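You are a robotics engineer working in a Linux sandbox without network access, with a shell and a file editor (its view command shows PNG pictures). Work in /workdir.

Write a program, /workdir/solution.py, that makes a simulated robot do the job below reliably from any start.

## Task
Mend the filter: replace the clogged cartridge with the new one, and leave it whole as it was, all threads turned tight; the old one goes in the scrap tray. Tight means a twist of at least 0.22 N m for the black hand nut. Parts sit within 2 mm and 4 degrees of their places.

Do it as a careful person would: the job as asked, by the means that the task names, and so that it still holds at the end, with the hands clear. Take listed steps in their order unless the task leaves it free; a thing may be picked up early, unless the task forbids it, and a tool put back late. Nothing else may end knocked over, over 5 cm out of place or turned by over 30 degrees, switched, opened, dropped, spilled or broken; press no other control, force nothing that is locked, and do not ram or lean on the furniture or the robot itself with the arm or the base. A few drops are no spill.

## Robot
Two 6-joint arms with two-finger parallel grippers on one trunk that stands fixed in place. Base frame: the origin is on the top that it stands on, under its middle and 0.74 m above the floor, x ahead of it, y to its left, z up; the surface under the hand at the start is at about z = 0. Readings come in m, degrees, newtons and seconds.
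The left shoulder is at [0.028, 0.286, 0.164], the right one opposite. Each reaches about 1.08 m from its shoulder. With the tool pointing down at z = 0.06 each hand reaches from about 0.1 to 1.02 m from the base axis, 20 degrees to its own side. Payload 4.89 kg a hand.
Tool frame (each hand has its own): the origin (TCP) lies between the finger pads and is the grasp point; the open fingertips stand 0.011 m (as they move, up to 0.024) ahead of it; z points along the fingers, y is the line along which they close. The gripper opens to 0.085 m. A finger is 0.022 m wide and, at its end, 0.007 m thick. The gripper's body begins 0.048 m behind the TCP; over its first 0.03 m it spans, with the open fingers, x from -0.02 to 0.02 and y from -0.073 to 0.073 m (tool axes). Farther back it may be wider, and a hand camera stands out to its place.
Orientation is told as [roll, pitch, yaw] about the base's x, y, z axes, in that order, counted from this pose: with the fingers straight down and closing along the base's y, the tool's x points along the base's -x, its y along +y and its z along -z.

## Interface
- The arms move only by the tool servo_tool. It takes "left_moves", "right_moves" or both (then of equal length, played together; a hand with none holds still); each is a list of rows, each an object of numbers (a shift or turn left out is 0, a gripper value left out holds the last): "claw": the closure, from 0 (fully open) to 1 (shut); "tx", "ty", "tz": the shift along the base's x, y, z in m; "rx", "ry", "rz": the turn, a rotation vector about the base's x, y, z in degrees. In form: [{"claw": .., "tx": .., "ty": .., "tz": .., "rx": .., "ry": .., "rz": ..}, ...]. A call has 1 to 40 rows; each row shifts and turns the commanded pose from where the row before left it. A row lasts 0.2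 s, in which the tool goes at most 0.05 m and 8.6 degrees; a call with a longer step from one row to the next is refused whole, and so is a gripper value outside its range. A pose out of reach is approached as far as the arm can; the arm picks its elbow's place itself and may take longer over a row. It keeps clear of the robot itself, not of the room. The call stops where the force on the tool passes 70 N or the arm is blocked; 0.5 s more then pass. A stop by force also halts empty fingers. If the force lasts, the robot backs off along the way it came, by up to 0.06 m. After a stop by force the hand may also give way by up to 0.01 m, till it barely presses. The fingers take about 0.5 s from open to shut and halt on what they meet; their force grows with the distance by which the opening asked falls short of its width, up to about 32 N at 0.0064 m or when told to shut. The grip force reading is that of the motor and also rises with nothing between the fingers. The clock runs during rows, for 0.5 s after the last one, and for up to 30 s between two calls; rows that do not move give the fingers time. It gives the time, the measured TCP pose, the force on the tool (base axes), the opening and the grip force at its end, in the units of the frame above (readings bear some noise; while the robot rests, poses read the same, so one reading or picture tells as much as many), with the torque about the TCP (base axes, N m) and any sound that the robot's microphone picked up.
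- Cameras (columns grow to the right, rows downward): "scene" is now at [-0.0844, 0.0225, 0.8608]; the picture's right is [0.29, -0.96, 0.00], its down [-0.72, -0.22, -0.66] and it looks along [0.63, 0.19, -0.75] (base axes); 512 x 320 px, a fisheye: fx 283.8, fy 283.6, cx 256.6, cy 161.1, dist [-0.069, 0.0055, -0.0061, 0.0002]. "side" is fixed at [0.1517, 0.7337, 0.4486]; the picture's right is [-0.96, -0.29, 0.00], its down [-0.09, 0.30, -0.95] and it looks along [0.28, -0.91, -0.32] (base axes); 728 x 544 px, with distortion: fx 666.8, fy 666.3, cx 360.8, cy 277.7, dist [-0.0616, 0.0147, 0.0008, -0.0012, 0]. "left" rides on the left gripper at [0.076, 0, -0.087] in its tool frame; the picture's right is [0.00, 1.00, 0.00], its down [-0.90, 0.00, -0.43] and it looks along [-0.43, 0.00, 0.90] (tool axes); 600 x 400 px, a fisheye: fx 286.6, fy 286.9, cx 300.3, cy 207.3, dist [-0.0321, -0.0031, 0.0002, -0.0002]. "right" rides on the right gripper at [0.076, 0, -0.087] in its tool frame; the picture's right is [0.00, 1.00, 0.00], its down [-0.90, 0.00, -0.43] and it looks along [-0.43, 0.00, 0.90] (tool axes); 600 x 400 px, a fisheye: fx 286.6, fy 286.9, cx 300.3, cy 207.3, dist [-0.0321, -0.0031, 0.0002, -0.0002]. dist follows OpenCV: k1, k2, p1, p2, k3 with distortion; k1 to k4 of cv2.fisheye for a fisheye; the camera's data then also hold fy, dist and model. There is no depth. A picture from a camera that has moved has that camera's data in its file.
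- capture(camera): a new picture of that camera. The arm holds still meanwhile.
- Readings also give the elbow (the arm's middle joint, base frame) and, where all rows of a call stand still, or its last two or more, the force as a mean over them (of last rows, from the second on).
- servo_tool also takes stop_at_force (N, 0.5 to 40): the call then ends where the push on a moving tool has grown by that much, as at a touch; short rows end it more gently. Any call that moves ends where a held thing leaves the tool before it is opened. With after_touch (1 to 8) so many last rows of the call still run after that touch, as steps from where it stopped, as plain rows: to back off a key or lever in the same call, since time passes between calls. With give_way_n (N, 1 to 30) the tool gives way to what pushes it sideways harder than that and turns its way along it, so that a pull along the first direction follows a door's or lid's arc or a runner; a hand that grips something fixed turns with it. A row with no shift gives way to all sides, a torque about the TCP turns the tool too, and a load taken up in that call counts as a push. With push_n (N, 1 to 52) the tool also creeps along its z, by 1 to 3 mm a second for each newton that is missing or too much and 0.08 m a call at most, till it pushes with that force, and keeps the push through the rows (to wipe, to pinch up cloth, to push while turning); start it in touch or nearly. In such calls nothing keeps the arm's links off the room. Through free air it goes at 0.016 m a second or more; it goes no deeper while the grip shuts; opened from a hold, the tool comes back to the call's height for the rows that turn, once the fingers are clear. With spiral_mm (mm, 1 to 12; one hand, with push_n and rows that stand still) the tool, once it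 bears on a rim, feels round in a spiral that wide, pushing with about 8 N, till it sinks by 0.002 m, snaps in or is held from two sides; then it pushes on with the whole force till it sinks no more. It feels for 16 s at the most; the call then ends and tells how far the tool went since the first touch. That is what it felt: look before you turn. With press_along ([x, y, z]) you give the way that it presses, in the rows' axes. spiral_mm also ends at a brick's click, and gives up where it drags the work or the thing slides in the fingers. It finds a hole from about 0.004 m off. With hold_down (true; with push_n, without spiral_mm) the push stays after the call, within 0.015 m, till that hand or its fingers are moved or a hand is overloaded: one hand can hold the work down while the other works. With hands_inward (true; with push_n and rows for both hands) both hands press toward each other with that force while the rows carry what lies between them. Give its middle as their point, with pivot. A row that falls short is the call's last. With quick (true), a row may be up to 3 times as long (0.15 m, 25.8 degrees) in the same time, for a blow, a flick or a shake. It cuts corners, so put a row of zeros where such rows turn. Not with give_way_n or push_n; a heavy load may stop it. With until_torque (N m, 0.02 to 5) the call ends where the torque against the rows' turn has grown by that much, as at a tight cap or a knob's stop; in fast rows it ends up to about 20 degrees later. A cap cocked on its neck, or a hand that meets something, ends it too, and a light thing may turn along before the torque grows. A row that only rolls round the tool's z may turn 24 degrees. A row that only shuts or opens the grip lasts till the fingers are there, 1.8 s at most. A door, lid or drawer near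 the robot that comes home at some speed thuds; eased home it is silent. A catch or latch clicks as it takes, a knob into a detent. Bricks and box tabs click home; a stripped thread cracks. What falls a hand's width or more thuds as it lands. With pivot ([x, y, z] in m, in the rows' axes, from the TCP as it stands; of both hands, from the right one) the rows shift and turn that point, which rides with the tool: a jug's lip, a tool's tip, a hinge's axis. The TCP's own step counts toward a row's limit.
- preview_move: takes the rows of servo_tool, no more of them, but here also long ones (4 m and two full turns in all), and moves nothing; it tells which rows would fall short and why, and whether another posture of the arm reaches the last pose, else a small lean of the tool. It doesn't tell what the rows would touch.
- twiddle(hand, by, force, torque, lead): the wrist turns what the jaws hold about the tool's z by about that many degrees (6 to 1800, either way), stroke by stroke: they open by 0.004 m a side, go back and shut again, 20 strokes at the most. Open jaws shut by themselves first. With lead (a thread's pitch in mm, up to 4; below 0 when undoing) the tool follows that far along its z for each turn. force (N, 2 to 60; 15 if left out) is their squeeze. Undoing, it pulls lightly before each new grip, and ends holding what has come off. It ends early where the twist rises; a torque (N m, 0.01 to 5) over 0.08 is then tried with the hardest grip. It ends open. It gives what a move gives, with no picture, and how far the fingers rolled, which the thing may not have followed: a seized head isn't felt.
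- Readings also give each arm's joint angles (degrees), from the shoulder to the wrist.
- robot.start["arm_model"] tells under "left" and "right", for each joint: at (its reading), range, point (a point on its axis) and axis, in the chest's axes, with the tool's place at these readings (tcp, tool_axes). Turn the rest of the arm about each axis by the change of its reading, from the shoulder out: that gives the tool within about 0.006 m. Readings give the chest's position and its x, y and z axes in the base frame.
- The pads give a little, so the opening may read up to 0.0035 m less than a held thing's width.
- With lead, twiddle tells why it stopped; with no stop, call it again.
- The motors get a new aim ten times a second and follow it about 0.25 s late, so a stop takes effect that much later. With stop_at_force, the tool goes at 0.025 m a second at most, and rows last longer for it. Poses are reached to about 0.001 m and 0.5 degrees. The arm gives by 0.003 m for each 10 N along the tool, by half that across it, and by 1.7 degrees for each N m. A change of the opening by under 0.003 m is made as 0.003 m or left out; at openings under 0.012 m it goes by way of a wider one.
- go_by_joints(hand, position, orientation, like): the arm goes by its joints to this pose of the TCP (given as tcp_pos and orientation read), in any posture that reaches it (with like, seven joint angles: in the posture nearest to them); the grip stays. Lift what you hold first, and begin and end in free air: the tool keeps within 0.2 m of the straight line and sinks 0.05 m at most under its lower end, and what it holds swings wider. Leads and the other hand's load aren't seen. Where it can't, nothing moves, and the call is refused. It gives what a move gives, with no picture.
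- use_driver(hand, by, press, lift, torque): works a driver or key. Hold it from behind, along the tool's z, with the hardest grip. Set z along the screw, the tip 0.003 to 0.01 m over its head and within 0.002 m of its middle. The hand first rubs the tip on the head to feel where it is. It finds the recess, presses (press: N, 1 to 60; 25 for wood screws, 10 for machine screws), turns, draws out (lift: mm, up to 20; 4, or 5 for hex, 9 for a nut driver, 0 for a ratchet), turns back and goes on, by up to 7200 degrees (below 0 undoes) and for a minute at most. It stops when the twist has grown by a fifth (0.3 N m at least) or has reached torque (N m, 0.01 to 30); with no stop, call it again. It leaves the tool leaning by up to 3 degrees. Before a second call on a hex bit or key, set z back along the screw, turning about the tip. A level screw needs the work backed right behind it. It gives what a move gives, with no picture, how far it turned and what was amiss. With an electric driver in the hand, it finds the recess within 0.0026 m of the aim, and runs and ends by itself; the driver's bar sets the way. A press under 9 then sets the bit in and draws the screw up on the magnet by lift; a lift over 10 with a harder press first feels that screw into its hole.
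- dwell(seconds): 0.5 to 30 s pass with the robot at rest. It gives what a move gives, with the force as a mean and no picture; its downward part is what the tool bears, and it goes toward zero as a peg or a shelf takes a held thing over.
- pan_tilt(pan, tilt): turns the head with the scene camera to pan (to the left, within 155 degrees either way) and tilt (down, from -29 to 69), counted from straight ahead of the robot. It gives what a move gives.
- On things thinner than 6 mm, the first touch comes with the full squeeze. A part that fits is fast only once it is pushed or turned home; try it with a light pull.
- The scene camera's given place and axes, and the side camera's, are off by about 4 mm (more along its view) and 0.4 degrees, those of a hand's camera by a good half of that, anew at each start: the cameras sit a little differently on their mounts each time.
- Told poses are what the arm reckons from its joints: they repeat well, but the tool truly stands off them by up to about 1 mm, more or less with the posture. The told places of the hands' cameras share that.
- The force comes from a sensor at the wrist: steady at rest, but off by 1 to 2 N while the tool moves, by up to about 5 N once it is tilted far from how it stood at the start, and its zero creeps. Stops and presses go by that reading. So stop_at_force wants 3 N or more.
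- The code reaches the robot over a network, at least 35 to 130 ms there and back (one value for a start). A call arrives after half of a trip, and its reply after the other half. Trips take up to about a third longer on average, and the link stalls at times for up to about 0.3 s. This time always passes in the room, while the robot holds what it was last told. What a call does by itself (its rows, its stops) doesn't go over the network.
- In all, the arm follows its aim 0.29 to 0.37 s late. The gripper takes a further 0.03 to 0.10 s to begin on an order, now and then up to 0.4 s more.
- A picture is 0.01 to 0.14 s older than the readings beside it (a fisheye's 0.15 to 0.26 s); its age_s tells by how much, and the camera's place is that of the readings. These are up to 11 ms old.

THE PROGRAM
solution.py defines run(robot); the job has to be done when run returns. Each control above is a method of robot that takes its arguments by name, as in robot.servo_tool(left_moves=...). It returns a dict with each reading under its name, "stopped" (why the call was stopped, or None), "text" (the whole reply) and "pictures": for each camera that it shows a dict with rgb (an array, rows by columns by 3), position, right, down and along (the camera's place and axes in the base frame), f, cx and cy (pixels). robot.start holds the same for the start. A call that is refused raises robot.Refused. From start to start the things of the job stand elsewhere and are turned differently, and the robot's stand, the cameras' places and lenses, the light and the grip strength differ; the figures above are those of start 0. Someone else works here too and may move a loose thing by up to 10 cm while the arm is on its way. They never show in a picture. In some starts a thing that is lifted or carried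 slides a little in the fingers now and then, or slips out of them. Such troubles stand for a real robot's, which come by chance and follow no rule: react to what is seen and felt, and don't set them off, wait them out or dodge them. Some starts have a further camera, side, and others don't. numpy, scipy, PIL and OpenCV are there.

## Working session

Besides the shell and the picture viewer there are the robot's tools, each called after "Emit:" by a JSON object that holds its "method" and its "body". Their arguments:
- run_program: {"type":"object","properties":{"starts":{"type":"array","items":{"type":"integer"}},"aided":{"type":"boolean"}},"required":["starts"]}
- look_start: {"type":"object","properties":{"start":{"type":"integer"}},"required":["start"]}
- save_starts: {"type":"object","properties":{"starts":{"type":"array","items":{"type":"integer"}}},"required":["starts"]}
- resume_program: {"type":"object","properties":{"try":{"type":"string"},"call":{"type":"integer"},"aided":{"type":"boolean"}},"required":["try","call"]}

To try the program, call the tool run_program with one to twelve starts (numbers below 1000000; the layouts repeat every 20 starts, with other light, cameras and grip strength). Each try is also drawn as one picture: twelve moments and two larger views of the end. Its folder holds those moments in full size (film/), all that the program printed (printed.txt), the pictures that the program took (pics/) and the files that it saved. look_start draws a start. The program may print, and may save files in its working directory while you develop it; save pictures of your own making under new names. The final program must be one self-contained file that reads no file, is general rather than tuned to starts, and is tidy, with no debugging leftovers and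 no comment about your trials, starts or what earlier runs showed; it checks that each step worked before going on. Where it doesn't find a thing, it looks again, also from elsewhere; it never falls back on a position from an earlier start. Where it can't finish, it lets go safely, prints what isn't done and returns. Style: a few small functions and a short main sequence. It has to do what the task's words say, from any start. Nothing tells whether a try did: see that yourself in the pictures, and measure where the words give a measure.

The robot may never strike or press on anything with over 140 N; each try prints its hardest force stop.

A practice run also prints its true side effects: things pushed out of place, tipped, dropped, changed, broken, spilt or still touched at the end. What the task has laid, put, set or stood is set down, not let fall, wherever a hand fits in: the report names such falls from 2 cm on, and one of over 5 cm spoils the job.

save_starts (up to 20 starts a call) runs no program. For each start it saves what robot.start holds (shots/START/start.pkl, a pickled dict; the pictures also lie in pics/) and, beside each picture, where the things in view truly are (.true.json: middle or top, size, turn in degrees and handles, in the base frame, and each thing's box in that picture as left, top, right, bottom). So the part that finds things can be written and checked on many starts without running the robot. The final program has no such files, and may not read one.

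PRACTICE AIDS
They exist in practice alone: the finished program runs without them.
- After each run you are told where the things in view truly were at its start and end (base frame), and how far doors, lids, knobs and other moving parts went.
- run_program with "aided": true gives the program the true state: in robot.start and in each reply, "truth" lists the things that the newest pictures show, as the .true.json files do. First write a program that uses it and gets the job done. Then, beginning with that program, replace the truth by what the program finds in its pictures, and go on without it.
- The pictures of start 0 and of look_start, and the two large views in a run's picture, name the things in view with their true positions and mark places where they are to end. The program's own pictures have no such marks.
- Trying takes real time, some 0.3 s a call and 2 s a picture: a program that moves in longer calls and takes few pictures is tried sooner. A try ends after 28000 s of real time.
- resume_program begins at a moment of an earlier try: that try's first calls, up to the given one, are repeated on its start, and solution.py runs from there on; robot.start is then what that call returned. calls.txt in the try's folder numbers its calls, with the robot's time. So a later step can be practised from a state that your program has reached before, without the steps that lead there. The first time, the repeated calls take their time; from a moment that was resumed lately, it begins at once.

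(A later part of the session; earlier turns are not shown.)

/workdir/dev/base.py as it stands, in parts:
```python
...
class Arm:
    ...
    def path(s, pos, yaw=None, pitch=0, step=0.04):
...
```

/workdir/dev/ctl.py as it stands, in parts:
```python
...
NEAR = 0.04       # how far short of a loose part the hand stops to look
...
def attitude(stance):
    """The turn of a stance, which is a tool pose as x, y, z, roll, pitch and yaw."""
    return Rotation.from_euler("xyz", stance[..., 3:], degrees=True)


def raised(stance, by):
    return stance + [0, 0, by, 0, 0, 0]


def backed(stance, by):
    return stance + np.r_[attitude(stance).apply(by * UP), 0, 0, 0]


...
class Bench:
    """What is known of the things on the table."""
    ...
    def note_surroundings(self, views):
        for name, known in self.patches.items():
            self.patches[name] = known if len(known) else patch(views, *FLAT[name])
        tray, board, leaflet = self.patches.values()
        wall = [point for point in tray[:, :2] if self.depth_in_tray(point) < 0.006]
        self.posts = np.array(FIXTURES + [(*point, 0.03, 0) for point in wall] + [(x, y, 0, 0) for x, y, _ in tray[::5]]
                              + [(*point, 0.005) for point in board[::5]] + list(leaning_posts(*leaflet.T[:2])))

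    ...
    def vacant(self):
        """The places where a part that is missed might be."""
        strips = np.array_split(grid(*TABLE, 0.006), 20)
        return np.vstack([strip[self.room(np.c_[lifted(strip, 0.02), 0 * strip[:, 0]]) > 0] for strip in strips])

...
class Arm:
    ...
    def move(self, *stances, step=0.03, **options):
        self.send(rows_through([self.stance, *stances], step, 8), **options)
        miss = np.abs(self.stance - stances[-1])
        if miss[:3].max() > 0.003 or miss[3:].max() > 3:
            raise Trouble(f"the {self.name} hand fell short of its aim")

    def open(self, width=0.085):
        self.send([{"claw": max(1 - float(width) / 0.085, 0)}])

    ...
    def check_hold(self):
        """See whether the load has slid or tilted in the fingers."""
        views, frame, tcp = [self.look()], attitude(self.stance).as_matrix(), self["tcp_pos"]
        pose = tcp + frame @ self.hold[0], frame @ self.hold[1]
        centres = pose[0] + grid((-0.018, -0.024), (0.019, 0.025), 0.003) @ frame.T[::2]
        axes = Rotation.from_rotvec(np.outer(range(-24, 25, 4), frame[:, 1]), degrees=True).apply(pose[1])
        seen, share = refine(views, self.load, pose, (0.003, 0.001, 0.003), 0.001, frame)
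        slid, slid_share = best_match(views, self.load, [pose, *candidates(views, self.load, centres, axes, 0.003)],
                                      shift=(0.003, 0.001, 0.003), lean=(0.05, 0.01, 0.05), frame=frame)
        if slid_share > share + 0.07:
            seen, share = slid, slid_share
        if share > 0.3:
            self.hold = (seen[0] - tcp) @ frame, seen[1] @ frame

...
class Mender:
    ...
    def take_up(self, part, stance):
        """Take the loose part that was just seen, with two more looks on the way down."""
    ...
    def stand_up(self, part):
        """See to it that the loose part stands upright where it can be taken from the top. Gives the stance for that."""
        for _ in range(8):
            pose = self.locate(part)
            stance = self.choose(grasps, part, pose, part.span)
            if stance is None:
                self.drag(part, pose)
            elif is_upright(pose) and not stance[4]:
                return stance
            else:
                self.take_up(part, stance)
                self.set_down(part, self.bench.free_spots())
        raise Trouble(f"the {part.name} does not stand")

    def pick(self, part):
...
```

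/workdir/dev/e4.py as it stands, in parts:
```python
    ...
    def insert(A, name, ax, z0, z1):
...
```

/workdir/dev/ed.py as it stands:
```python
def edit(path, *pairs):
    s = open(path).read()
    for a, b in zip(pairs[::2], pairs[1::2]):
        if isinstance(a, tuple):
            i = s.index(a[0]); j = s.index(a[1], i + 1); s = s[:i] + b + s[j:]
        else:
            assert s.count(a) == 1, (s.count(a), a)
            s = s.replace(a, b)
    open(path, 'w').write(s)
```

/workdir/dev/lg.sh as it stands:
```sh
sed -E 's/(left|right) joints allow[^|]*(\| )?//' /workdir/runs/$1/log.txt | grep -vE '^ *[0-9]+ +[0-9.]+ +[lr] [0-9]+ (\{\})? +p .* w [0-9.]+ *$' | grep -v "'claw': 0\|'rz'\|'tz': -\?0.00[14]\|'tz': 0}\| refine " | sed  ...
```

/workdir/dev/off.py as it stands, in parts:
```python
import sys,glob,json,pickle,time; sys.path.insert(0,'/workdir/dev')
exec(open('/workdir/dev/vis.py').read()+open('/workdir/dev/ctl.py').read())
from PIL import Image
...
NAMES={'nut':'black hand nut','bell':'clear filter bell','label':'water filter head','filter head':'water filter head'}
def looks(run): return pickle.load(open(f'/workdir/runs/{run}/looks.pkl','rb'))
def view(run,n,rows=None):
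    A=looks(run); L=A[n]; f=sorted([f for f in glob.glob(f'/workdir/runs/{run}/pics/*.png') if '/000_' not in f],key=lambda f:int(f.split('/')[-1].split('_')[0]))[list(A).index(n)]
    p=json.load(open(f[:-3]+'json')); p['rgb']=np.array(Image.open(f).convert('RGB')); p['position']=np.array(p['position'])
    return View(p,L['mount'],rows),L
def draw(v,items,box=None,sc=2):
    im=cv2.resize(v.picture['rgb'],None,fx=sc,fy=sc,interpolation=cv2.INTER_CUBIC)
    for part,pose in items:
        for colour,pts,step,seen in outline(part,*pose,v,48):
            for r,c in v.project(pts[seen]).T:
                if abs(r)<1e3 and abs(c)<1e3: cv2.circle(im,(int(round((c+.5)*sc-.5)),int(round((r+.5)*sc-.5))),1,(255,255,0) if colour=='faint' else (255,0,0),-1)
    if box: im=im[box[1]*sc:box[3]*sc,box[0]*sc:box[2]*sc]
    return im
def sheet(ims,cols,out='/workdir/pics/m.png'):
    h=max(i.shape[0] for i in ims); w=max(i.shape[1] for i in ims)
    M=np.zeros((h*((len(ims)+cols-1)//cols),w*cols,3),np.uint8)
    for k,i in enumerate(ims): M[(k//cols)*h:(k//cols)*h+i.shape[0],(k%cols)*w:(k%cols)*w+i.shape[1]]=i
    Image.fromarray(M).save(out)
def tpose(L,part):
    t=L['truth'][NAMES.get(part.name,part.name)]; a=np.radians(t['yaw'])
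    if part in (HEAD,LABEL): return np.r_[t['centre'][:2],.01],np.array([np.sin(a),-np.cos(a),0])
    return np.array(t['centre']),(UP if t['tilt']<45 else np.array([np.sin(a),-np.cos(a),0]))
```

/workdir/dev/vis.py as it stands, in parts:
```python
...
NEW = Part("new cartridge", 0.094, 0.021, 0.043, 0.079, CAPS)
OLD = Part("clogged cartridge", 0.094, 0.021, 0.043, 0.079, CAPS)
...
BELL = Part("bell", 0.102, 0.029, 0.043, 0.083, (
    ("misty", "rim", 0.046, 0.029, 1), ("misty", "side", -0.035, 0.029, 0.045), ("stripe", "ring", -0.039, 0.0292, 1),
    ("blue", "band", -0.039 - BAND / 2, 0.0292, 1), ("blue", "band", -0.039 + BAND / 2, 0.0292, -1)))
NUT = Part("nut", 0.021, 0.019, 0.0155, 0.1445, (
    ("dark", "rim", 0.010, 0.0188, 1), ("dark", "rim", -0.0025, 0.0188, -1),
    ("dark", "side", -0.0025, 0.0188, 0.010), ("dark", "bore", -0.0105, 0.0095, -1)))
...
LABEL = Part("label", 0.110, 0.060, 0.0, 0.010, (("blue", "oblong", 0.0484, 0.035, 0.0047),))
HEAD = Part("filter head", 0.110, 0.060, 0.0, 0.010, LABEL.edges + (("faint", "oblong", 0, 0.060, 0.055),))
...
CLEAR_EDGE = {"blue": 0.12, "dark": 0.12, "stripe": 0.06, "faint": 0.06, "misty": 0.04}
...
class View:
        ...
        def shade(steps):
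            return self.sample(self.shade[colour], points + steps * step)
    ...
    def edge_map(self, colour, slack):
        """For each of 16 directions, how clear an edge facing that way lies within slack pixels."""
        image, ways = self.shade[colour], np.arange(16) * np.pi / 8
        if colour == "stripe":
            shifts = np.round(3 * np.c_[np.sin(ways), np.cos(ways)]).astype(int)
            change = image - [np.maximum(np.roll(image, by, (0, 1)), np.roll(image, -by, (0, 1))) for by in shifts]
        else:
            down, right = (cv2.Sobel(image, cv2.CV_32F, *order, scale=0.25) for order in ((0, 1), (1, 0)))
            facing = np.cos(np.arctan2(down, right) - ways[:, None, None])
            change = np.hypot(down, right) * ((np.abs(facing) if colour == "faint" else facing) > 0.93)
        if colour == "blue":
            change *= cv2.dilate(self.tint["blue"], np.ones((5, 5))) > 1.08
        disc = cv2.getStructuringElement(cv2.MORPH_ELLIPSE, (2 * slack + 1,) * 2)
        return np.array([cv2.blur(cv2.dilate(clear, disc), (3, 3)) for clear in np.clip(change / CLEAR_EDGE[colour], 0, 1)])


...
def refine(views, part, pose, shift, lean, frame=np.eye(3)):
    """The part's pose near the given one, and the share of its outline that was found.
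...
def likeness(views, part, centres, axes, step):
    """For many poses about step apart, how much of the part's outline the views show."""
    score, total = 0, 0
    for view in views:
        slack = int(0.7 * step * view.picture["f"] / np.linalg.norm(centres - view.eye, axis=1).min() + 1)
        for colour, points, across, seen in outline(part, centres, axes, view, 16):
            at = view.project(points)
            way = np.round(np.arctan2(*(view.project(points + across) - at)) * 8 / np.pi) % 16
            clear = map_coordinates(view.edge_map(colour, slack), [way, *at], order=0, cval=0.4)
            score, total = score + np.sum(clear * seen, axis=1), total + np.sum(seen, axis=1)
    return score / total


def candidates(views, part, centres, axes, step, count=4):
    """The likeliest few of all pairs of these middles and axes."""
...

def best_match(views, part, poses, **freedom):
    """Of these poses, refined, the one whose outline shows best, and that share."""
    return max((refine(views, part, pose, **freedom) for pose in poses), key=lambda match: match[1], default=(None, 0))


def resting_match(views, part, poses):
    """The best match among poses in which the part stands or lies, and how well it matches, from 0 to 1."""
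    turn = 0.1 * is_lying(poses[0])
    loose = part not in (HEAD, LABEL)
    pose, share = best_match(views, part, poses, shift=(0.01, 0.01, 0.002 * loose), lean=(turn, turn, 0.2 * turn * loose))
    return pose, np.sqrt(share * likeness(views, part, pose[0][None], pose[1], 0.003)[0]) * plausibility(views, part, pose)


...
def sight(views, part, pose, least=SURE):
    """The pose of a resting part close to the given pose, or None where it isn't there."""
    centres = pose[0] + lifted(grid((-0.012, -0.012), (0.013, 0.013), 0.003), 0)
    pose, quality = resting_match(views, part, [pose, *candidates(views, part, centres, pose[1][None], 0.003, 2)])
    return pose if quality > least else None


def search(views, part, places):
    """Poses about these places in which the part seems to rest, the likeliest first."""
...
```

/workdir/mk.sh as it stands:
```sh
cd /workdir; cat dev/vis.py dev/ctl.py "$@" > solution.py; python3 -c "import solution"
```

View /workdir/runs/017_start110/film.png

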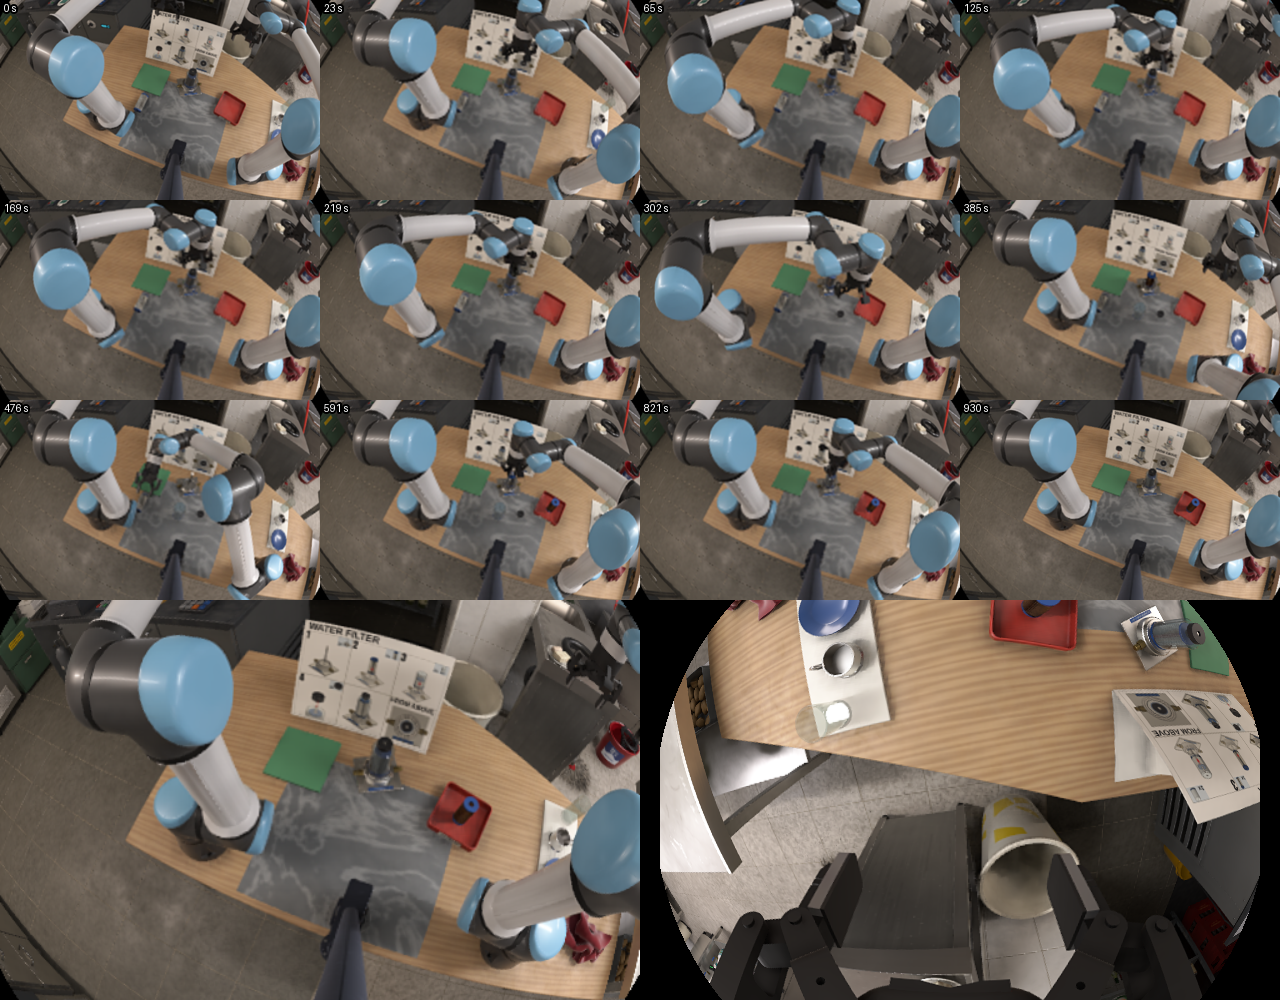

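```bash
cd /workdir && cat > /tmp/e.py <<'EOF'
import sys; sys.path.insert(0,'/workdir/dev')
from ed import edit
edit('/workdir/dev/vis.py',
'''how clear an edge facing that way lies within slack pixels."""
        image, ways = self.shade[colour], np.arange(16) * np.pi / 8''',
'''how clear an edge facing that way lies within slack pixels, in percent."""
        image, ways = self.shade[colour], np.float32(np.arange(16) * np.pi / 8)''',
"for clear in np.clip(change / CLEAR_EDGE[colour], 0, 1)])", "for clear in clears])",
"        disc = cv2.getStruct", "        clears = np.uint8(np.clip(100 / CLEAR_EDGE[colour] * change, 0, 100))\n        disc = cv2.getStruct",
"order=0, cval=0.4)", "order=0, cval=40) / 100",
)
edit('/workdir/dev/ctl.py',
("        axes = Rotation.from_rotvec(np.outer(range(-24", "        if share > 0.3:"),
'''        tilted = Rotation.from_rotvec(np.outer(range(-48, 49, 4), frame[:, 1]), degrees=True).apply(pose[1])

        def merit(match):
            (centre, axis), share = match
            return share - 3 * np.linalg.norm(centre - pose[0]) - 0.3 * np.linalg.norm(axis - pose[1]) ** 0.5
        seen, share = max((refine(views, self.load, guess, (0.003, 0.001, 0.003), lean, frame)
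                           for axes, lean in ((pose[1][None], 0.001), (tilted, (0.05, 0.01, 0.05)))
                           for guess in (pose, *candidates(views, self.load, centres, axes, 0.003))), key=merit)
''',
'''"""See whether the load has slid or tilted in the fingers."""''', '''"""See whether the load has slid or tilted in the fingers; a large change has to show clearly."""''',
'''                self.take_up(part, stance)
                self.set_down''', '''                self.take_up(part, stance)
                clear = raised(self.arm.stance, 0.03)
                self.arm.move(clear, backed(clear, 2 * NEAR), step=0.01)  # its far end may lie under a shoulder
                self.set_down''',
)
edit('/workdir/dev/vis.py',
("def best_match(", "def resting_match"), "",
'''    pose, share = best_match(views, part, poses, shift=(0.01, 0.01, 0.002 * loose), lean=(turn, turn, 0.2 * turn * loose))
''','''    shift, lean = (0.01, 0.01, 0.002 * loose), (turn, turn, 0.2 * turn * loose)
    pose, share = max((refine(views, part, pose, shift, lean) for pose in poses), key=lambda match: match[1])
''')
EOF
python3 /tmp/e.py; cat > /tmp/m.py <<'EOF'
import resource
def m(s): print(s, resource.getrusage(0).ru_maxrss//1024,'MB', '%.1f'%time.process_time())
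exec(open('/workdir/dev/off.py').read()); m('import')
run='017_start9'; A=looks(run); a,b=list(A)[:2]
views=[view(run,n,245)[0] for n in (a,b)]; m('views')
B=Bench(); B.note_surroundings(views); m('surr'); pl=B.vacant(); m('vacant %d %d'%(len(pl),len(B.posts)))
for p in (HEAD,NEW,BELL,NUT): search(views,p,pl); m(p.name)
for n in list(A)[2:12]:
    v,L=view(run,n); sight([v],LABEL,tpose(L,LABEL)); views.append(v)
m('sights')
EOF
python3 /tmp/m.py
cat > dev/v9.py <<'EOF'
import os; os.environ['OMP_NUM_THREADS']='1'; os.environ['OPENBLAS_NUM_THREADS']='1'
exec(open('/workdir/dev/off.py').read())
from multiprocessing import Pool
class A(Arm):
    stance=None
    def __init__(s,v,L): s.v=v; s.stance=L['stance']; s.hold=L['hold']; s.load={p.name:p for p in (NUT,BELL,OLD,NEW)}[L['load']]
    def look(s): return s.v
    def __getitem__(s,k): return s.stance[:3]
def one(run):
    out=[]
    for n,L in looks(run).items():
        if 'check_hold' not in L['by'] or (run=='016_start19' and 600<n<690): continue
        t=L['truth'].get(NAMES.get(L['load'],L['load']))
        if not t: continue
        a=A(*view(run,n)); a.check_hold(); R=attitude(a.stance)
        e=R.inv().apply(a.stance[:3]+R.apply(a.hold[0])-t['centre'])*1000
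        tilt=np.degrees(np.arccos(abs(R.apply(a.hold[1])[2]))); tt=min(t['tilt'],180-t['tilt'])
        out.append((L['load'],run,n,e,tilt-tt,(a.hold[0]-L['hold'][0])*1000))
    return out
if __name__=='__main__':
    with Pool(2) as P: R=sum(P.map(one,[r for r in sorted(os.listdir('runs')) if os.path.exists(f'runs/{r}/looks.pkl')],1),[])
    for r in R:
        if np.abs(r[3]).max()>3.3 or abs(r[4])>2 or np.abs(r[5]).max()>4: print(*r[:4],'%.1f'%r[4],r[5])
    for k in sorted({r[0] for r in R}):
        e=np.array([r[3] for r in R if r[0]==k]); print(k,len(e),np.median(e,0),e.std(0))
EOF
time python3 dev/v9.py
```

```text
import 95 MB 0.7
views 116 MB 0.8
surr 119 MB 0.9
vacant 12918 1778 182 MB 1.3
filter head 182 MB 3.0
new cartridge 183 MB 10.6
bell 215 MB 30.0
nut 217 MB 45.6
sights 308 MB 46.9
bell 010_start2 266 [ 2.1  0.5 -5.6] -0.7 [1.1 0.8 2.0]
bell 010_start2 291 [-0.3  1.5  2.3] -2.9 [-0.6  1.5  9.0]
bell 010_start2 318 [ 1.5  0.7 -3.9] -1.9 [-1.0  0.7  2.9]
nut 010_start24 264 [ 2.1  0.2 -7.3] 0.2 [-0.2  0.2 -5.5]
nut 010_start24 386 [ 2.1  0.5 -7.8] 0.4 [  2.0   0.2 -15.1]
new cartridge 014_start24 268 [ 3.1  0.4 -2.0] 0.2 [-15.0   0.1 -21.1]
bell 016_start17 176 [ 1.8  0.3 -2.7] -23.9 [ 3.6  0.4 -3.8]
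nut 016_start19 600 [-4.7  0.2  9.7] -1.7 [-5.7 -0.4  8.4]
bell 017_start2 149 [-0.2  1.4 -4.1] 1.7 [  0.6   1.1 -16.1]
bell 58 [ 0.9 -0.1  0.6] [0.9 0.7 1.6]
clogged cartridge 36 [ 1.2  0.1 -1.3] [0.9 1.1 0.5]
new cartridge 39 [ 1.2  0.3 -1.6] [1.1 0.8 0.8]
nut 67 [ 0.3  0.0 -0.2] [1.1 0.9 1.8]
real	0m47.100s
user	1m30.947s
sys	0m1.571s
```

```bash
cd /workdir && sed -i 's/grid(\*TABLE, 0.006), 20)/grid(*TABLE, 0.006), 60)/' dev/ctl.py && cat > /tmp/a.py <<'EOF'
exec(open('/workdir/dev/v9.py').read().split('def one')[0])
ims=[]
for run,n,part in (('016_start17',176,BELL),('010_start2',291,BELL),('017_start2',149,BELL)):
    v,L=view(run,n); a=A(v,L); a.check_hold(); R=attitude(L['stance']); h=a.hold
    pose=(L['stance'][:3]+R.apply(h[0]),R.apply(h[1]))
    ims+= [draw(v,[(part,pose)],(150,60,450,400),2)]
sheet(ims,3)
EOF
python3 /tmp/a.py; sh dev/lg.sh 016_start17 | awk '$1>=160 && $1<=190' | cut -c1-200
```

```text
 160 292.4 match bell 0.65 [ 97.9 -20.0 28.8] ax (-57, 2) ERR [-0.1 -2.0 0.8] tilt 90
 161 292.4 > take_up bell
 164 306.3 l 29 saf6 p [125.8 -62.7 58.9] [-0.1, 55.2, -56.7] F [-1.9, 0.8, -1.4] w 0.0745 
 166 307.1 match bell 0.72 [ 97.3 -19.2 27.7] ax (-61, 0) ERR [-0.7 -1.2 -0.3] tilt 90
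 168 311.5 l 9 saf6 p [107.5 -34.4 35.3] [-0.1, 55.2, -56.7] F [-1.8, 1.0, -0.9] w 0.0745 
 170 312.3 match bell 0.64 [ 97.0 -18.4 26.5] ax (-60, -1) ERR [-1.0 -0.4 -1.5] tilt 90
 171 314.2 l 1 {'claw': 1} p [108.7 -34.0 35.5] [-0.1, 55.2, -57.3] F [1.1, 2.3, 2.6] w 0.0575 
 171 314.2 > set_down bell
 174 326.5 l 20 saf6 p [129.7 118.9 99.8] [-0.1, -35.5, -0.3] F [0.7, 0.7, -2.4] w 0.0568 
 176 327.4 hold bell [0.46, 0.47, 0.5, 0.33, 0.3, 0.33] [ -3.7 0.0 -20.7] [33.3 -0.0] -> [ 0.5 0.5 -24.6] [33.3 -0.0] | [144.5 119.3 80.2] ax [0.0 0.1] ERR [ 3.5 0.3 -0.8] tilt 24
 178 331.1 l 14 saf4 p [125.4 119.9 77.2] [-0.1, -35.5, 0.2] F [0.5, -0.3, -0.8] w 0.0568 TOUCH
 181 334.2 > locate bell
 184 342.4 match bell 0.35 [137.1 116.6 50.6] ERR [-27.9 -1.4 -0.4] tilt 0
 184 342.4 > survey
 190 353.6 leaflet 0 None
 190 353.6 match bell 0.67 [165.4 122.3 46.8] ERR [ 0.4 4.3 -4.2] tilt 0
 190 353.6 match bell 0.39 [247.5 65.8 55.5] ERR [ 82.5 -52.2 4.5] tilt 0
 190 353.6 match bell 0.33 [354.0 175.9 47.8] ERR [189.0 57.9 -3.2] tilt 0
 190 353.6 match bell 0.32 [ 256.5 -228.8 53.7] ERR [ 91.5 -346.8 2.7] tilt 0
 190 353.6 match bell 0.50 [164.4 117.5 53.6] ax (0, -90) ERR [-0.6 -0.5 2.6] tilt 0
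 190 353.6 match bell 0.42 [164.8 140.8 55.3] ax (0, -90) ERR [-0.2 22.8 4.3] tilt 0
 190 353.6 match bell 0.38 [429.1 212.9 55.9] ax (0, -90) ERR [264.1 94.9 4.9] tilt 0
 190 353.6 match bell 0.30 [269.8 192.5 55.3] ax (0, -90) ERR [104.8 74.5 4.3] tilt 0
 190 353.6 match bell 0.28 [ 356.4 -135.1 27.4] ax (117, 1) ERR [ 191.4 -253.1 -23.6] tilt 0
 190 353.6 match bell 0.41 [293.6 6.7 28.4] ax (21, 1) ERR [ 128.6 -111.3 -22.6] tilt 0
 190 353.6 match bell 0.39 [164.8 138.7 34.1] ax (-91, 0) ERR [ -0.2 20.7 -16.9] tilt 0
 190 353.6 match bell 0.31 [ 358.9 -140.4 27.9] ax (-62, 0) ERR [ 193.9 -258.4 -23.1] tilt 0
 190 353.6 search bell 1 9.3s
```

View /workdir/pics/m.png

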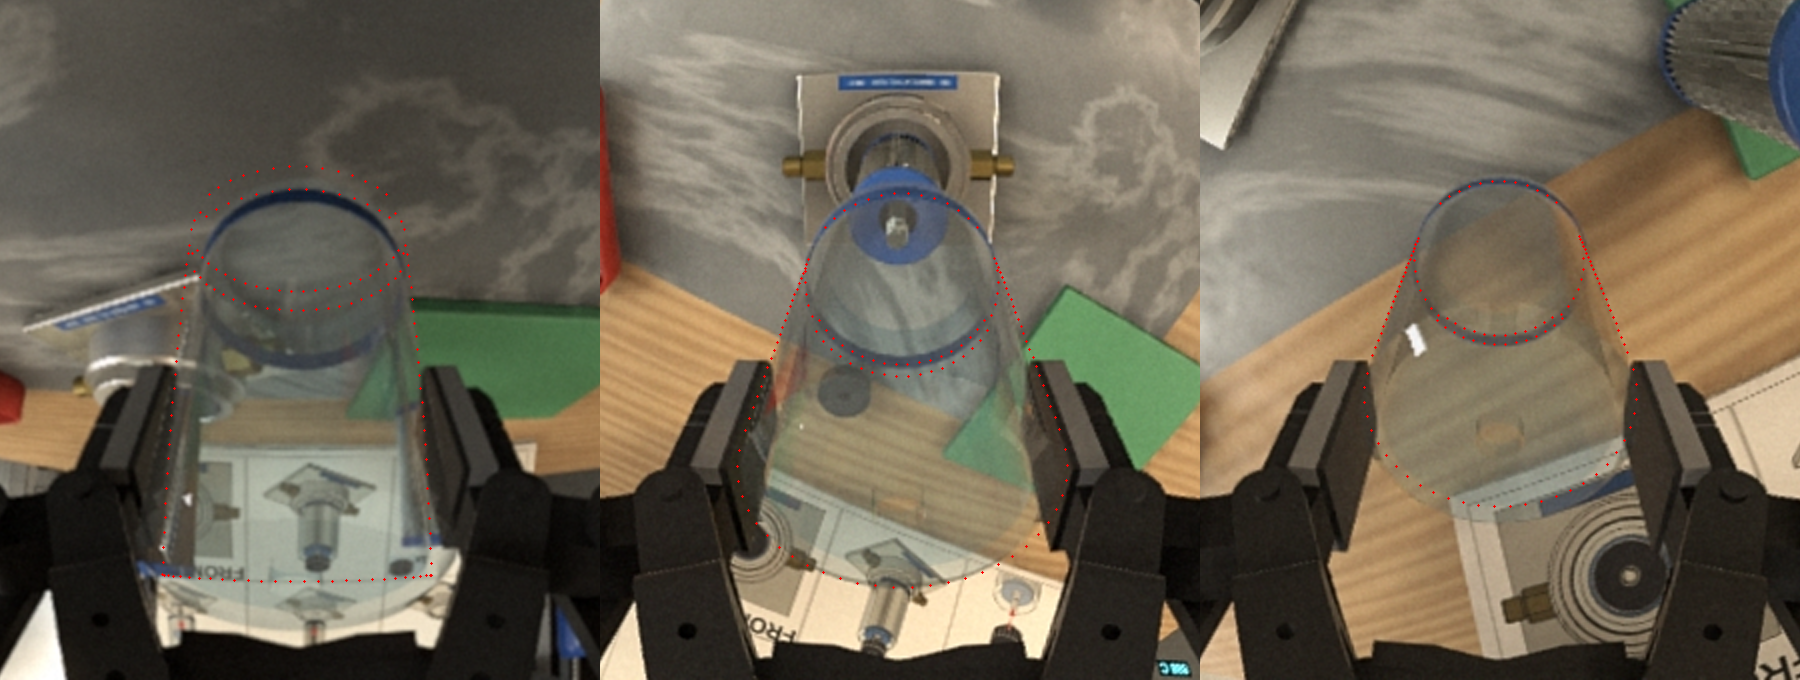

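```bash
cd /workdir && cp dev/vis.py dev/vis_018.py; cp dev/ctl.py dev/ctl_018.py; sh mk.sh dev/hooks.py; (nohup sh -c 'for i in $(seq 240); do free -m | awk "/Mem/{print \$3}"; sleep 5; done' > /tmp/mem.txt 2>&1 &) 
```

```text
(no output)
```

Emit:
{"method": "run_program", "body": {"starts": [110,25,108,24,112,116,115,130], "aided": true}}

```text
start 110: the program ran to its end; ended at 741 s after 392 calls; force stops 0; side effects: none; picture: runs/018_start110/film.png
truly, at the start (base frame, m): water filter head middle [0.395, 0.056, 0.076], turned -62.0 degrees; new cartridge middle [0.205, 0.255, 0.02], turned -91.0 degrees; clear filter bell middle [0.395, 0.056, 0.083], turned -62.0 degrees; black hand nut middle [0.395, 0.056, 0.144], turned -62.0 degrees; clogged cartridge middle [0.395, 0.056, 0.079], turned -62.0 degrees; scrap tray top [0.349, -0.196, 0.003], turned -102.0 degrees; water filter leaflet middle [0.6, 0.156, 0.133], turned -88.0 degrees; scrap tray middle [0.349, -0.196, 0.015], turned -102.0 degrees; small green board middle [0.365, 0.266, 0.005], turned -90.0 degrees
truly, at the end (base frame, m): water filter head middle [0.395, 0.056, 0.076], turned -61.0 degrees; new cartridge middle [0.394, 0.056, 0.079], turned -107.0 degrees; clear filter bell middle [0.395, 0.056, 0.083], turned 149.0 degrees; black hand nut middle [0.395, 0.056, 0.145], turned -116.0 degrees; clogged cartridge middle [0.348, -0.196, 0.051], turned -60.0 degrees; scrap tray top [0.349, -0.196, 0.003], turned -102.0 degrees; water filter leaflet middle [0.6, 0.156, 0.133], turned -88.0 degrees; tall coffee glass middle [0.485, -0.57, 0.066], turned -90.0 degrees
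The nut took a twist of 0.33 N m.
The filter is mended.

start 25: the program ran to its end; ended at 1034 s after 535 calls; force stops 0; side effects: none; picture: runs/018_start25/film.png
truly, at the start (base frame, m): water filter head middle [0.332, 0.096, 0.076], turned -83.0 degrees; new cartridge middle [0.141, 0.197, 0.021], turned -12.0 degrees; clear filter bell middle [0.332, 0.096, 0.083], turned -83.0 degrees; black hand nut middle [0.332, 0.096, 0.144], turned -83.0 degrees; clogged cartridge middle [0.332, 0.096, 0.079], turned -83.0 degrees; scrap tray top [0.345, -0.083, 0.003], turned -95.0 degrees; water filter leaflet middle [0.608, 0.137, 0.133], turned -92.0 degrees; small green board middle [0.34, 0.31, 0.005], turned -90.0 degrees; scrap tray middle [0.345, -0.083, 0.015], turned -95.0 degrees
truly, at the end (base frame, m): water filter head middle [0.333, 0.096, 0.076], turned -84.0 degrees; new cartridge middle [0.332, 0.096, 0.079], turned -90.0 degrees; clear filter bell middle [0.332, 0.096, 0.083], turned 96.0 degrees; black hand nut middle [0.333, 0.096, 0.145], turned -27.0 degrees; clogged cartridge middle [0.343, -0.083, 0.051], turned -74.0 degrees; scrap tray top [0.345, -0.083, 0.003], turned -95.0 degrees; tall coffee glass middle [0.485, -0.52, 0.066], turned -90.0 degrees; water filter leaflet middle [0.608, 0.137, 0.133], turned -92.0 degrees; glass holder middle [0.39, -0.497, 0.035], turned -90.0 degrees
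Setback: the bell slipped out of the fingers.
Setback: the clogged cartridge slipped out of the fingers.
Setback: the clogged cartridge is nowhere to be seen.
Setback: the new cartridge slipped out of the fingers.
The nut took a twist of 0.36 N m.
The filter is mended.

start 108: the program ran to its end; ended at 771 s after 404 calls; force stops 0; side effects: none; picture: runs/018_start108/film.png
truly, at the start (base frame, m): water filter head middle [0.411, 0.025, 0.076], turned -123.0 degrees; new cartridge middle [0.248, 0.099, 0.021], turned -4.0 degrees; clear filter bell middle [0.411, 0.025, 0.083], turned -123.0 degrees; black hand nut middle [0.411, 0.025, 0.144], turned -123.0 degrees; clogged cartridge middle [0.411, 0.025, 0.079], turned -123.0 degrees; scrap tray top [0.37, -0.205, 0.003], turned -107.0 degrees; water filter leaflet middle [0.618, 0.138, 0.133], turned -92.0 degrees; small green board middle [0.337, 0.252, 0.005], turned -96.0 degrees; scrap tray middle [0.37, -0.205, 0.015], turned -107.0 degrees
truly, at the end (base frame, m): water filter head middle [0.41, 0.024, 0.076], turned -124.0 degrees; new cartridge middle [0.41, 0.024, 0.079], turned -166.0 degrees; clear filter bell middle [0.41, 0.025, 0.083], turned 37.0 degrees; black hand nut middle [0.41, 0.024, 0.145], turned 72.0 degrees; clogged cartridge middle [0.369, -0.203, 0.051], turned -116.0 degrees; scrap tray top [0.37, -0.205, 0.003], turned -107.0 degrees; water filter leaflet middle [0.618, 0.138, 0.133], turned -92.0 degrees; tall coffee glass middle [0.485, -0.57, 0.066], turned -90.0 degrees
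Setback: the new cartridge slipped out of the fingers.
The nut took a twist of 0.41 N m.
The filter is mended.

start 24: the program ran to its end; ended at 809 s after 383 calls; force stops 0; side effects: none; picture: runs/018_start24/film.png
truly, at the start (base frame, m): water filter head middle [0.208, -0.032, 0.076], turned -111.0 degrees; new cartridge middle [0.215, 0.195, 0.057], turned 139.0 degrees; clear filter bell middle [0.208, -0.032, 0.083], turned -111.0 degrees; black hand nut middle [0.208, -0.032, 0.144], turned -111.0 degrees; clogged cartridge middle [0.208, -0.032, 0.079], turned -111.0 degrees; scrap tray top [0.286, -0.22, 0.003], turned -103.0 degrees; water filter leaflet middle [0.551, 0.04, 0.133], turned -85.0 degrees; small green board middle [0.284, 0.218, 0.005], turned -75.0 degrees; tall coffee glass middle [0.435, -0.62, 0.066], turned -90.0 degrees
truly, at the end (base frame, m): water filter head middle [0.209, -0.031, 0.076], turned -111.0 degrees; new cartridge middle [0.209, -0.031, 0.079], turned -33.0 degrees; clear filter bell middle [0.209, -0.032, 0.083], turned 73.0 degrees; black hand nut middle [0.209, -0.031, 0.145], turned 104.0 degrees; clogged cartridge middle [0.284, -0.22, 0.051], turned -96.0 degrees; scrap tray top [0.286, -0.221, 0.003], turned -102.0 degrees
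Setback: the bell slipped out of the fingers.
Setback: the nut slipped out of the fingers.
The nut took a twist of 0.33 N m.
The filter is mended.

start 112: the program ran to its end; ended at 704 s after 347 calls; force stops 0; side effects: none; picture: runs/018_start112/film.png
truly, at the start (base frame, m): water filter head middle [0.35, -0.048, 0.076], turned -111.0 degrees; new cartridge middle [0.241, 0.215, 0.057], turned -167.0 degrees; clear filter bell middle [0.35, -0.048, 0.083], turned -111.0 degrees; black hand nut middle [0.35, -0.048, 0.144], turned -111.0 degrees; clogged cartridge middle [0.35, -0.048, 0.079], turned -111.0 degrees; scrap tray top [0.317, -0.247, 0.003], turned -82.0 degrees; water filter leaflet middle [0.553, 0.056, 0.133], turned -86.0 degrees; small green board middle [0.319, 0.228, 0.005], turned -104.0 degrees; tall coffee glass middle [0.435, -0.62, 0.066], turned -90.0 degrees; scrap tray middle [0.317, -0.247, 0.015], turned -82.0 degrees
truly, at the end (base frame, m): water filter head middle [0.35, -0.048, 0.076], turned -110.0 degrees; new cartridge middle [0.35, -0.047, 0.079], turned 114.0 degrees; clear filter bell middle [0.35, -0.048, 0.083], turned 41.0 degrees; black hand nut middle [0.35, -0.048, 0.145], turned -103.0 degrees; clogged cartridge middle [0.317, -0.248, 0.051], turned -89.0 degrees; scrap tray top [0.317, -0.247, 0.003], turned -82.0 degrees
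The nut took a twist of 0.38 N m.
The filter is mended.

start 116: the program ran to its end; ended at 896 s after 437 calls; force stops 0; side effects: none; picture: runs/018_start116/film.png
truly, at the start (base frame, m): water filter head middle [0.334, 0.105, 0.076], turned -59.0 degrees; new cartridge middle [0.329, 0.267, 0.057], turned 68.0 degrees; clear filter bell middle [0.334, 0.105, 0.083], turned -59.0 degrees; black hand nut middle [0.334, 0.105, 0.144], turned -59.0 degrees; clogged cartridge middle [0.334, 0.105, 0.079], turned -59.0 degrees; scrap tray top [0.333, -0.152, 0.003], turned -102.0 degrees; water filter leaflet middle [0.555, 0.097, 0.133], turned -93.0 degrees; scrap tray middle [0.333, -0.152, 0.015], turned -102.0 degrees
truly, at the end (base frame, m): water filter head middle [0.334, 0.105, 0.076], turned -59.0 degrees; new cartridge middle [0.333, 0.106, 0.079], turned 10.0 degrees; clear filter bell middle [0.334, 0.106, 0.083], turned 155.0 degrees; black hand nut middle [0.334, 0.105, 0.145], turned -175.0 degrees; clogged cartridge middle [0.333, -0.153, 0.051], turned -55.0 degrees; scrap tray top [0.333, -0.152, 0.003], turned -102.0 degrees; tall coffee glass middle [0.435, -0.52, 0.066], turned -90.0 degrees; water filter leaflet middle [0.555, 0.097, 0.133], turned -93.0 degrees
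Setback: the nut slipped out of the fingers.
Setback: the left hand fell short of its aim.
Setback: the bell is no longer under the hand.
The nut took a twist of 0.38 N m.
The filter is mended.

start 115: the program ran to its end; ended at 814 s after 399 calls; force stops 0; side effects: none; picture: runs/018_start115/film.png
truly, at the start (base frame, m): water filter head middle [0.238, 0.026, 0.076], turned -106.0 degrees; new cartridge middle [0.275, 0.244, 0.057], turned -152.0 degrees; clear filter bell middle [0.238, 0.026, 0.083], turned -106.0 degrees; black hand nut middle [0.238, 0.026, 0.144], turned -106.0 degrees; clogged cartridge middle [0.238, 0.026, 0.079], turned -106.0 degrees; scrap tray top [0.349, -0.176, 0.003], turned -110.0 degrees; water filter leaflet middle [0.599, 0.094, 0.133], turned -89.0 degrees; small green board middle [0.328, 0.253, 0.005], turned -67.0 degrees; scrap tray middle [0.349, -0.176, 0.015], turned -110.0 degrees
truly, at the end (base frame, m): water filter head middle [0.238, 0.028, 0.076], turned -107.0 degrees; new cartridge middle [0.238, 0.028, 0.079], turned 99.0 degrees; clear filter bell middle [0.239, 0.028, 0.083], turned 47.0 degrees; black hand nut middle [0.238, 0.028, 0.145], turned 10.0 degrees; clogged cartridge middle [0.348, -0.177, 0.051], turned -87.0 degrees; scrap tray top [0.349, -0.176, 0.003], turned -110.0 degrees; tall coffee glass middle [0.485, -0.57, 0.066], turned -90.0 degrees; water filter leaflet middle [0.599, 0.094, 0.133], turned -89.0 degrees
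Setback: the bell slipped out of the fingers.
Setback: the clogged cartridge slipped out of the fingers.
Setback: the nut is no longer under the hand.
The nut took a twist of 0.36 N m.
The filter is mended.

start 130: the program ran to its end; ended at 889 s after 452 calls; force stops 0; side effects: none; picture: runs/018_start130/film.png
truly, at the start (base frame, m): water filter head middle [0.395, 0.056, 0.076], turned -62.0 degrees; new cartridge middle [0.205, 0.255, 0.02], turned -91.0 degrees; clear filter bell middle [0.395, 0.056, 0.083], turned -62.0 degrees; black hand nut middle [0.395, 0.056, 0.144], turned -62.0 degrees; clogged cartridge middle [0.395, 0.056, 0.079], turned -62.0 degrees; scrap tray top [0.349, -0.196, 0.003], turned -102.0 degrees; water filter leaflet middle [0.6, 0.156, 0.133], turned -88.0 degrees; scrap tray middle [0.349, -0.196, 0.015], turned -102.0 degrees; small green board middle [0.365, 0.266, 0.005], turned -90.0 degrees
truly, at the end (base frame, m): water filter head middle [0.394, 0.053, 0.076], turned -62.0 degrees; new cartridge middle [0.393, 0.054, 0.079], turned 76.0 degrees; clear filter bell middle [0.394, 0.054, 0.083], turned 151.0 degrees; black hand nut middle [0.394, 0.053, 0.145], turned -87.0 degrees; clogged cartridge middle [0.348, -0.196, 0.051], turned -60.0 degrees; scrap tray top [0.349, -0.196, 0.003], turned -102.0 degrees; water filter leaflet middle [0.6, 0.156, 0.133], turned -88.0 degrees; tall coffee glass middle [0.485, -0.57, 0.066], turned -90.0 degrees
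Setback: the bell is no longer under the hand.
The nut took a twist of 0.43 N m.
The filter is mended.
```

```bash
cd /workdir && sh dev/lg.sh 018_start25 | sed -n '/clogged cartridge slipped/,/> refit new/p' | awk '!($3=="match" && $6<0.3)' | cut -c1-180 | head -90; sh dev/lg.sh 018_start116 | sed -n '/nut slipped/,/> remove bell/p' | awk '!($3=="match" && $5<0.42)' | cut -c1-200 | head -70
```

```text
 183 354.2 !! Trouble('the clogged cartridge slipped out of the fingers') [337.3 29.3 258.0 0.3 0.2 4.4] 
 183 354.2 > recover
 187 359.4 > scrap clogged cartridge
 187 359.4 > find_tray
 191 362.8 patch 1.131906976744186 (344.85247802734375, -82.62297058105469) [0.345, -0.083, 0.015]
 191 362.8 > stand_up clogged cartridge
 191 362.8 > locate clogged cartridge
 191 362.8 > survey
 197 371.0 search clogged cartridge 0 7.6s
 197 371.0 > survey
 203 386.4 search clogged cartridge 0 6.0s
 203 386.4 > survey
 209 400.7 search clogged cartridge 0 7.8s
 209 400.7 > survey
 215 417.6 search clogged cartridge 0 8.1s
 215 417.6 !! Trouble('the clogged cartridge is nowhere to be seen') [ 340.2 -260.0 379.8 0.0 0.2 0.2] 
 215 417.6 > recover
 218 429.2 > scrap clogged cartridge
 218 429.2 > find_tray
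 222 433.4 patch 1.134139534883721 (344.4918518066406, -82.59017944335938) [0.345, -0.083, 0.015]
 222 433.4 > take_off clogged cartridge
 222 433.4 > over_filter
 225 437.5 match label 1.00 [332.5 96.2 10.0] ax (-173, 0) ERR [ 0.5 0.2 -66.0] tilt 0
 225 437.5 > probe clogged cartridge
 227 441.0 r 5 saf6 p [333.2 96.7 174.5] [0.2, -0.1, 6.8] F [0.2, 0.2, 0.7] w 0.0851 
 229 445.6 r 13 saf4 p [333.0 97.0 149.3] [-0.2, 0.2, 6.8] F [-0.2, 0.1, 1.2] w 0.0251 TOUCH
 233 452.3 r 11 saf6 p [332.6 96.5 122.1] [-0.2, 0.2, 6.8] F [0.1, 0.3, 0.3] w 0.0851 
 234 453.5 r 1 {'claw': 1} p [332.6 96.3 122.1] [-0.2, 0.2, 6.8] F [0.3, 0.3, 0.5] w 0.0409 
 235 455.4 > set_down clogged cartridge
 238 462.8 r 15 saf6 p [345.0 -82.7 122.6] [-0.1, 0.0, 0.0] F [0.1, 0.2, -0.1] w 0.0403 
 240 463.7 hold clogged cartridge [0.72, 0.73, 0.39, 0.72, 0.11, 0.76, 0.76, 0.52, 0.32, 0.57] [ 0.1 0.0 -43.3] [-0.2 -0.0] -> [ 0.8 0.9 -48.0] [ 0.2 -0.4] | [345.8 -82.0 74.7] ax 
 242 468.2 r 14 saf4 p [343.6 -82.8 98.6] [-0.1, 0.0, 0.0] F [0.0, 0.4, 1.1] w 0.0403 TOUCH
 245 471.6 > find_tray
 249 475.0 patch 1.1304186046511628 (345.0492248535156, -82.45902252197266) [0.345, -0.083, 0.015]
 249 475.0 > locate clogged cartridge
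 252 479.9 match clogged cartridge 0.89 [343.2 -83.2 51.7] ERR [ 0.2 -0.2 0.7] tilt 0
 255 482.7 match clogged cartridge 0.87 [343.3 -83.2 52.1] ERR [ 0.3 -0.2 1.1] tilt 0
 255 482.7 > refit new cartridge
 127 237.1 !! Trouble('the nut slipped out of the fingers') [200.1 1.3 149.0 -0.2 0.1 90.1] 
 127 237.1 > recover
 131 242.7 > remove nut
 131 242.7 > stand_up nut
 131 242.7 > locate nut
 131 242.7 > survey
 137 252.1 match nut 0.65 [ 351.1 -457.8 15.0]
 137 252.1 match nut 0.44 [378.4 83.6 14.6]
 137 252.1 match nut 0.55 [370.3 355.9 15.1]
 137 252.1 match nut 0.98 [259.9 -1.4 9.3] ax (0, -90)
 137 252.1 match nut 0.45 [375.5 369.6 11.6] ax (0, -90)
 137 252.1 match nut 0.55 [ 348.9 -451.8 24.0] ax (90, 0)
 137 252.1 match nut 0.62 [260.5 0.6 10.7] ax (-116, 1)
 137 252.1 match nut 0.61 [257.0 -6.4 10.8] ax (63, -1)
 137 252.1 match nut 0.48 [ 346.5 -459.8 27.0] ax (47, 1)
 137 252.1 search nut 5 15.1s
 140 271.6 match nut 0.98 [260.1 -1.5 11.9] ax (0, -90)
 143 274.5 match nut 0.99 [260.0 -1.9 13.4] ax (0, -90)
 144 274.5 preview: (row 17: the arm would meet the robot's body; short by 0.073 m and 2.0
 145 274.5 > take_up nut
 148 291.1 l 30 saf6 p [221.9 -24.3 52.3] [-0.3, 55.0, -150.3] F [0.9, -0.2, 2.0] w 0.054 
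 150 292.0 match nut 0.92 [259.8 -0.6 11.8] ax (0, -90)
 152 296.5 l 9 saf6 p [250.1 -6.5 28.9] [0.5, 55.0, -149.6] F [0.8, -0.3, 1.6] w 0.054 
 154 297.4 match nut 0.92 [260.0 -0.3 11.6] ax (0, -90)
 155 299.4 l 1 {'claw': 1} p [250.4 -6.3 28.8] [0.5, 55.0, -149.7] F [0.9, -0.7, 1.6] w 0.0379 
 156 302.8 l 14 p [204.9 -32.0 95.1] [0.5, 55.0, -149.6] F [0.6, -0.5, 0.2] w 0.0379 left hand out of reach, approached as far as the arm can: row 13 (row 13: the arm would meet the robot's body; shor
 156 302.8 !! Trouble('the left hand fell short of its aim') [ 204.9 -32.0 95.1 0.5 55.0 -149.6] 
 156 302.8 > recover
 157 304.5 > set_down nut
 161 318.8 l 27 saf6 p [185.3 8.3 62.2] [0.0, -35.1, -30.1] F [-1.2, -0.4, 0.4] w 0.0379 
 163 319.7 hold nut [0.81, 0.81, 0.82, 0.25, 0.26, 0.82, 0.92, 0.81, 0.34, 0.37] [ 7.4 -0.0 -19.4] [46.9 -0.0] -> [ 9.4 0.9 -20.8] [44.8 0.1] | [202.7 -0.8 50.7] ax (-30, -3) ERR [ 0.7 0.2 -0.3] tilt 
 165 324.6 l 15 saf4 p [181.9 9.7 29.6] [-0.4, -38.5, -29.8] F [-0.9, -0.2, 1.7] w 0.0379 TOUCH
 168 328.4 > remove nut
 168 328.4 > stand_up nut
 168 328.4 > locate nut
 171 337.3 match nut 0.77 [207.4 10.5 18.6] ax (-29, 1) ERR [ 0.4 0.5 -0.4] tilt 90
 174 340.2 match nut 0.77 [207.8 10.9 18.1] ax (-30, 2) ERR [ 0.8 0.9 -0.9] tilt 90
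 175 340.2 > take_up nut
 178 355.9 l 29 saf6 p [251.2 -15.7 56.4] [0.2, 55.0, -30.2] F [-0.3, -0.1, -0.7] w 0.0545 
 180 356.8 match nut 0.75 [207.3 10.4 19.4] ax (-30, 1) ERR [0.3 0.4 0.4] tilt 90
 182 361.3 l 9 saf6 p [223.6 1.8 34.0] [0.2, 55.0, -29.7] F [-0.3, -0.5, -0.4] w 0.0545 
 184 362.2 match nut 0.74 [207.7 10.5 19.9] ax (-30, 2) ERR [0.7 0.5 0.9] tilt 90
 185 364.3 l 1 {'claw': 1} p [223.7 2.2 34.0] [0.3, 55.1, -30.0] F [-0.6, -0.4, -0.4] w 0.0368 
 186 367.9 > set_down nut
 189 379.6 l 27 saf6 p [187.8 7.1 58.7] [-0.1, -33.3, -29.7] F [-1.2, -0.4, -0.1] w 0.0368 
 191 380.6 hold nut [0.83, 0.84, 0.43, 0.4, 0.17, 0.84, 0.47, 0.57, 0.83, 0.33] [ 1.3 -0.0 -22.9] [31.6 -0.0] -> [ 3.4 0.9 -26.0] [31.5 -0.0] | [203.1 -0.8 38.9] ax [0.1 0.0] ERR [ 2.1 0.2 -0.1] tilt 
 193 385.1 l 14 saf4 p [184.9 7.1 30.7] [-0.1, -33.5, -30.2] F [-0.8, -0.3, 0.9] w 0.0368 TOUCH
 196 388.7 > locate nut
 199 397.8 match nut 1.00 [199.7 -0.1 10.8] ERR [ 1.7 0.9 -0.2] tilt 0
 200 397.8 > remove bell
```

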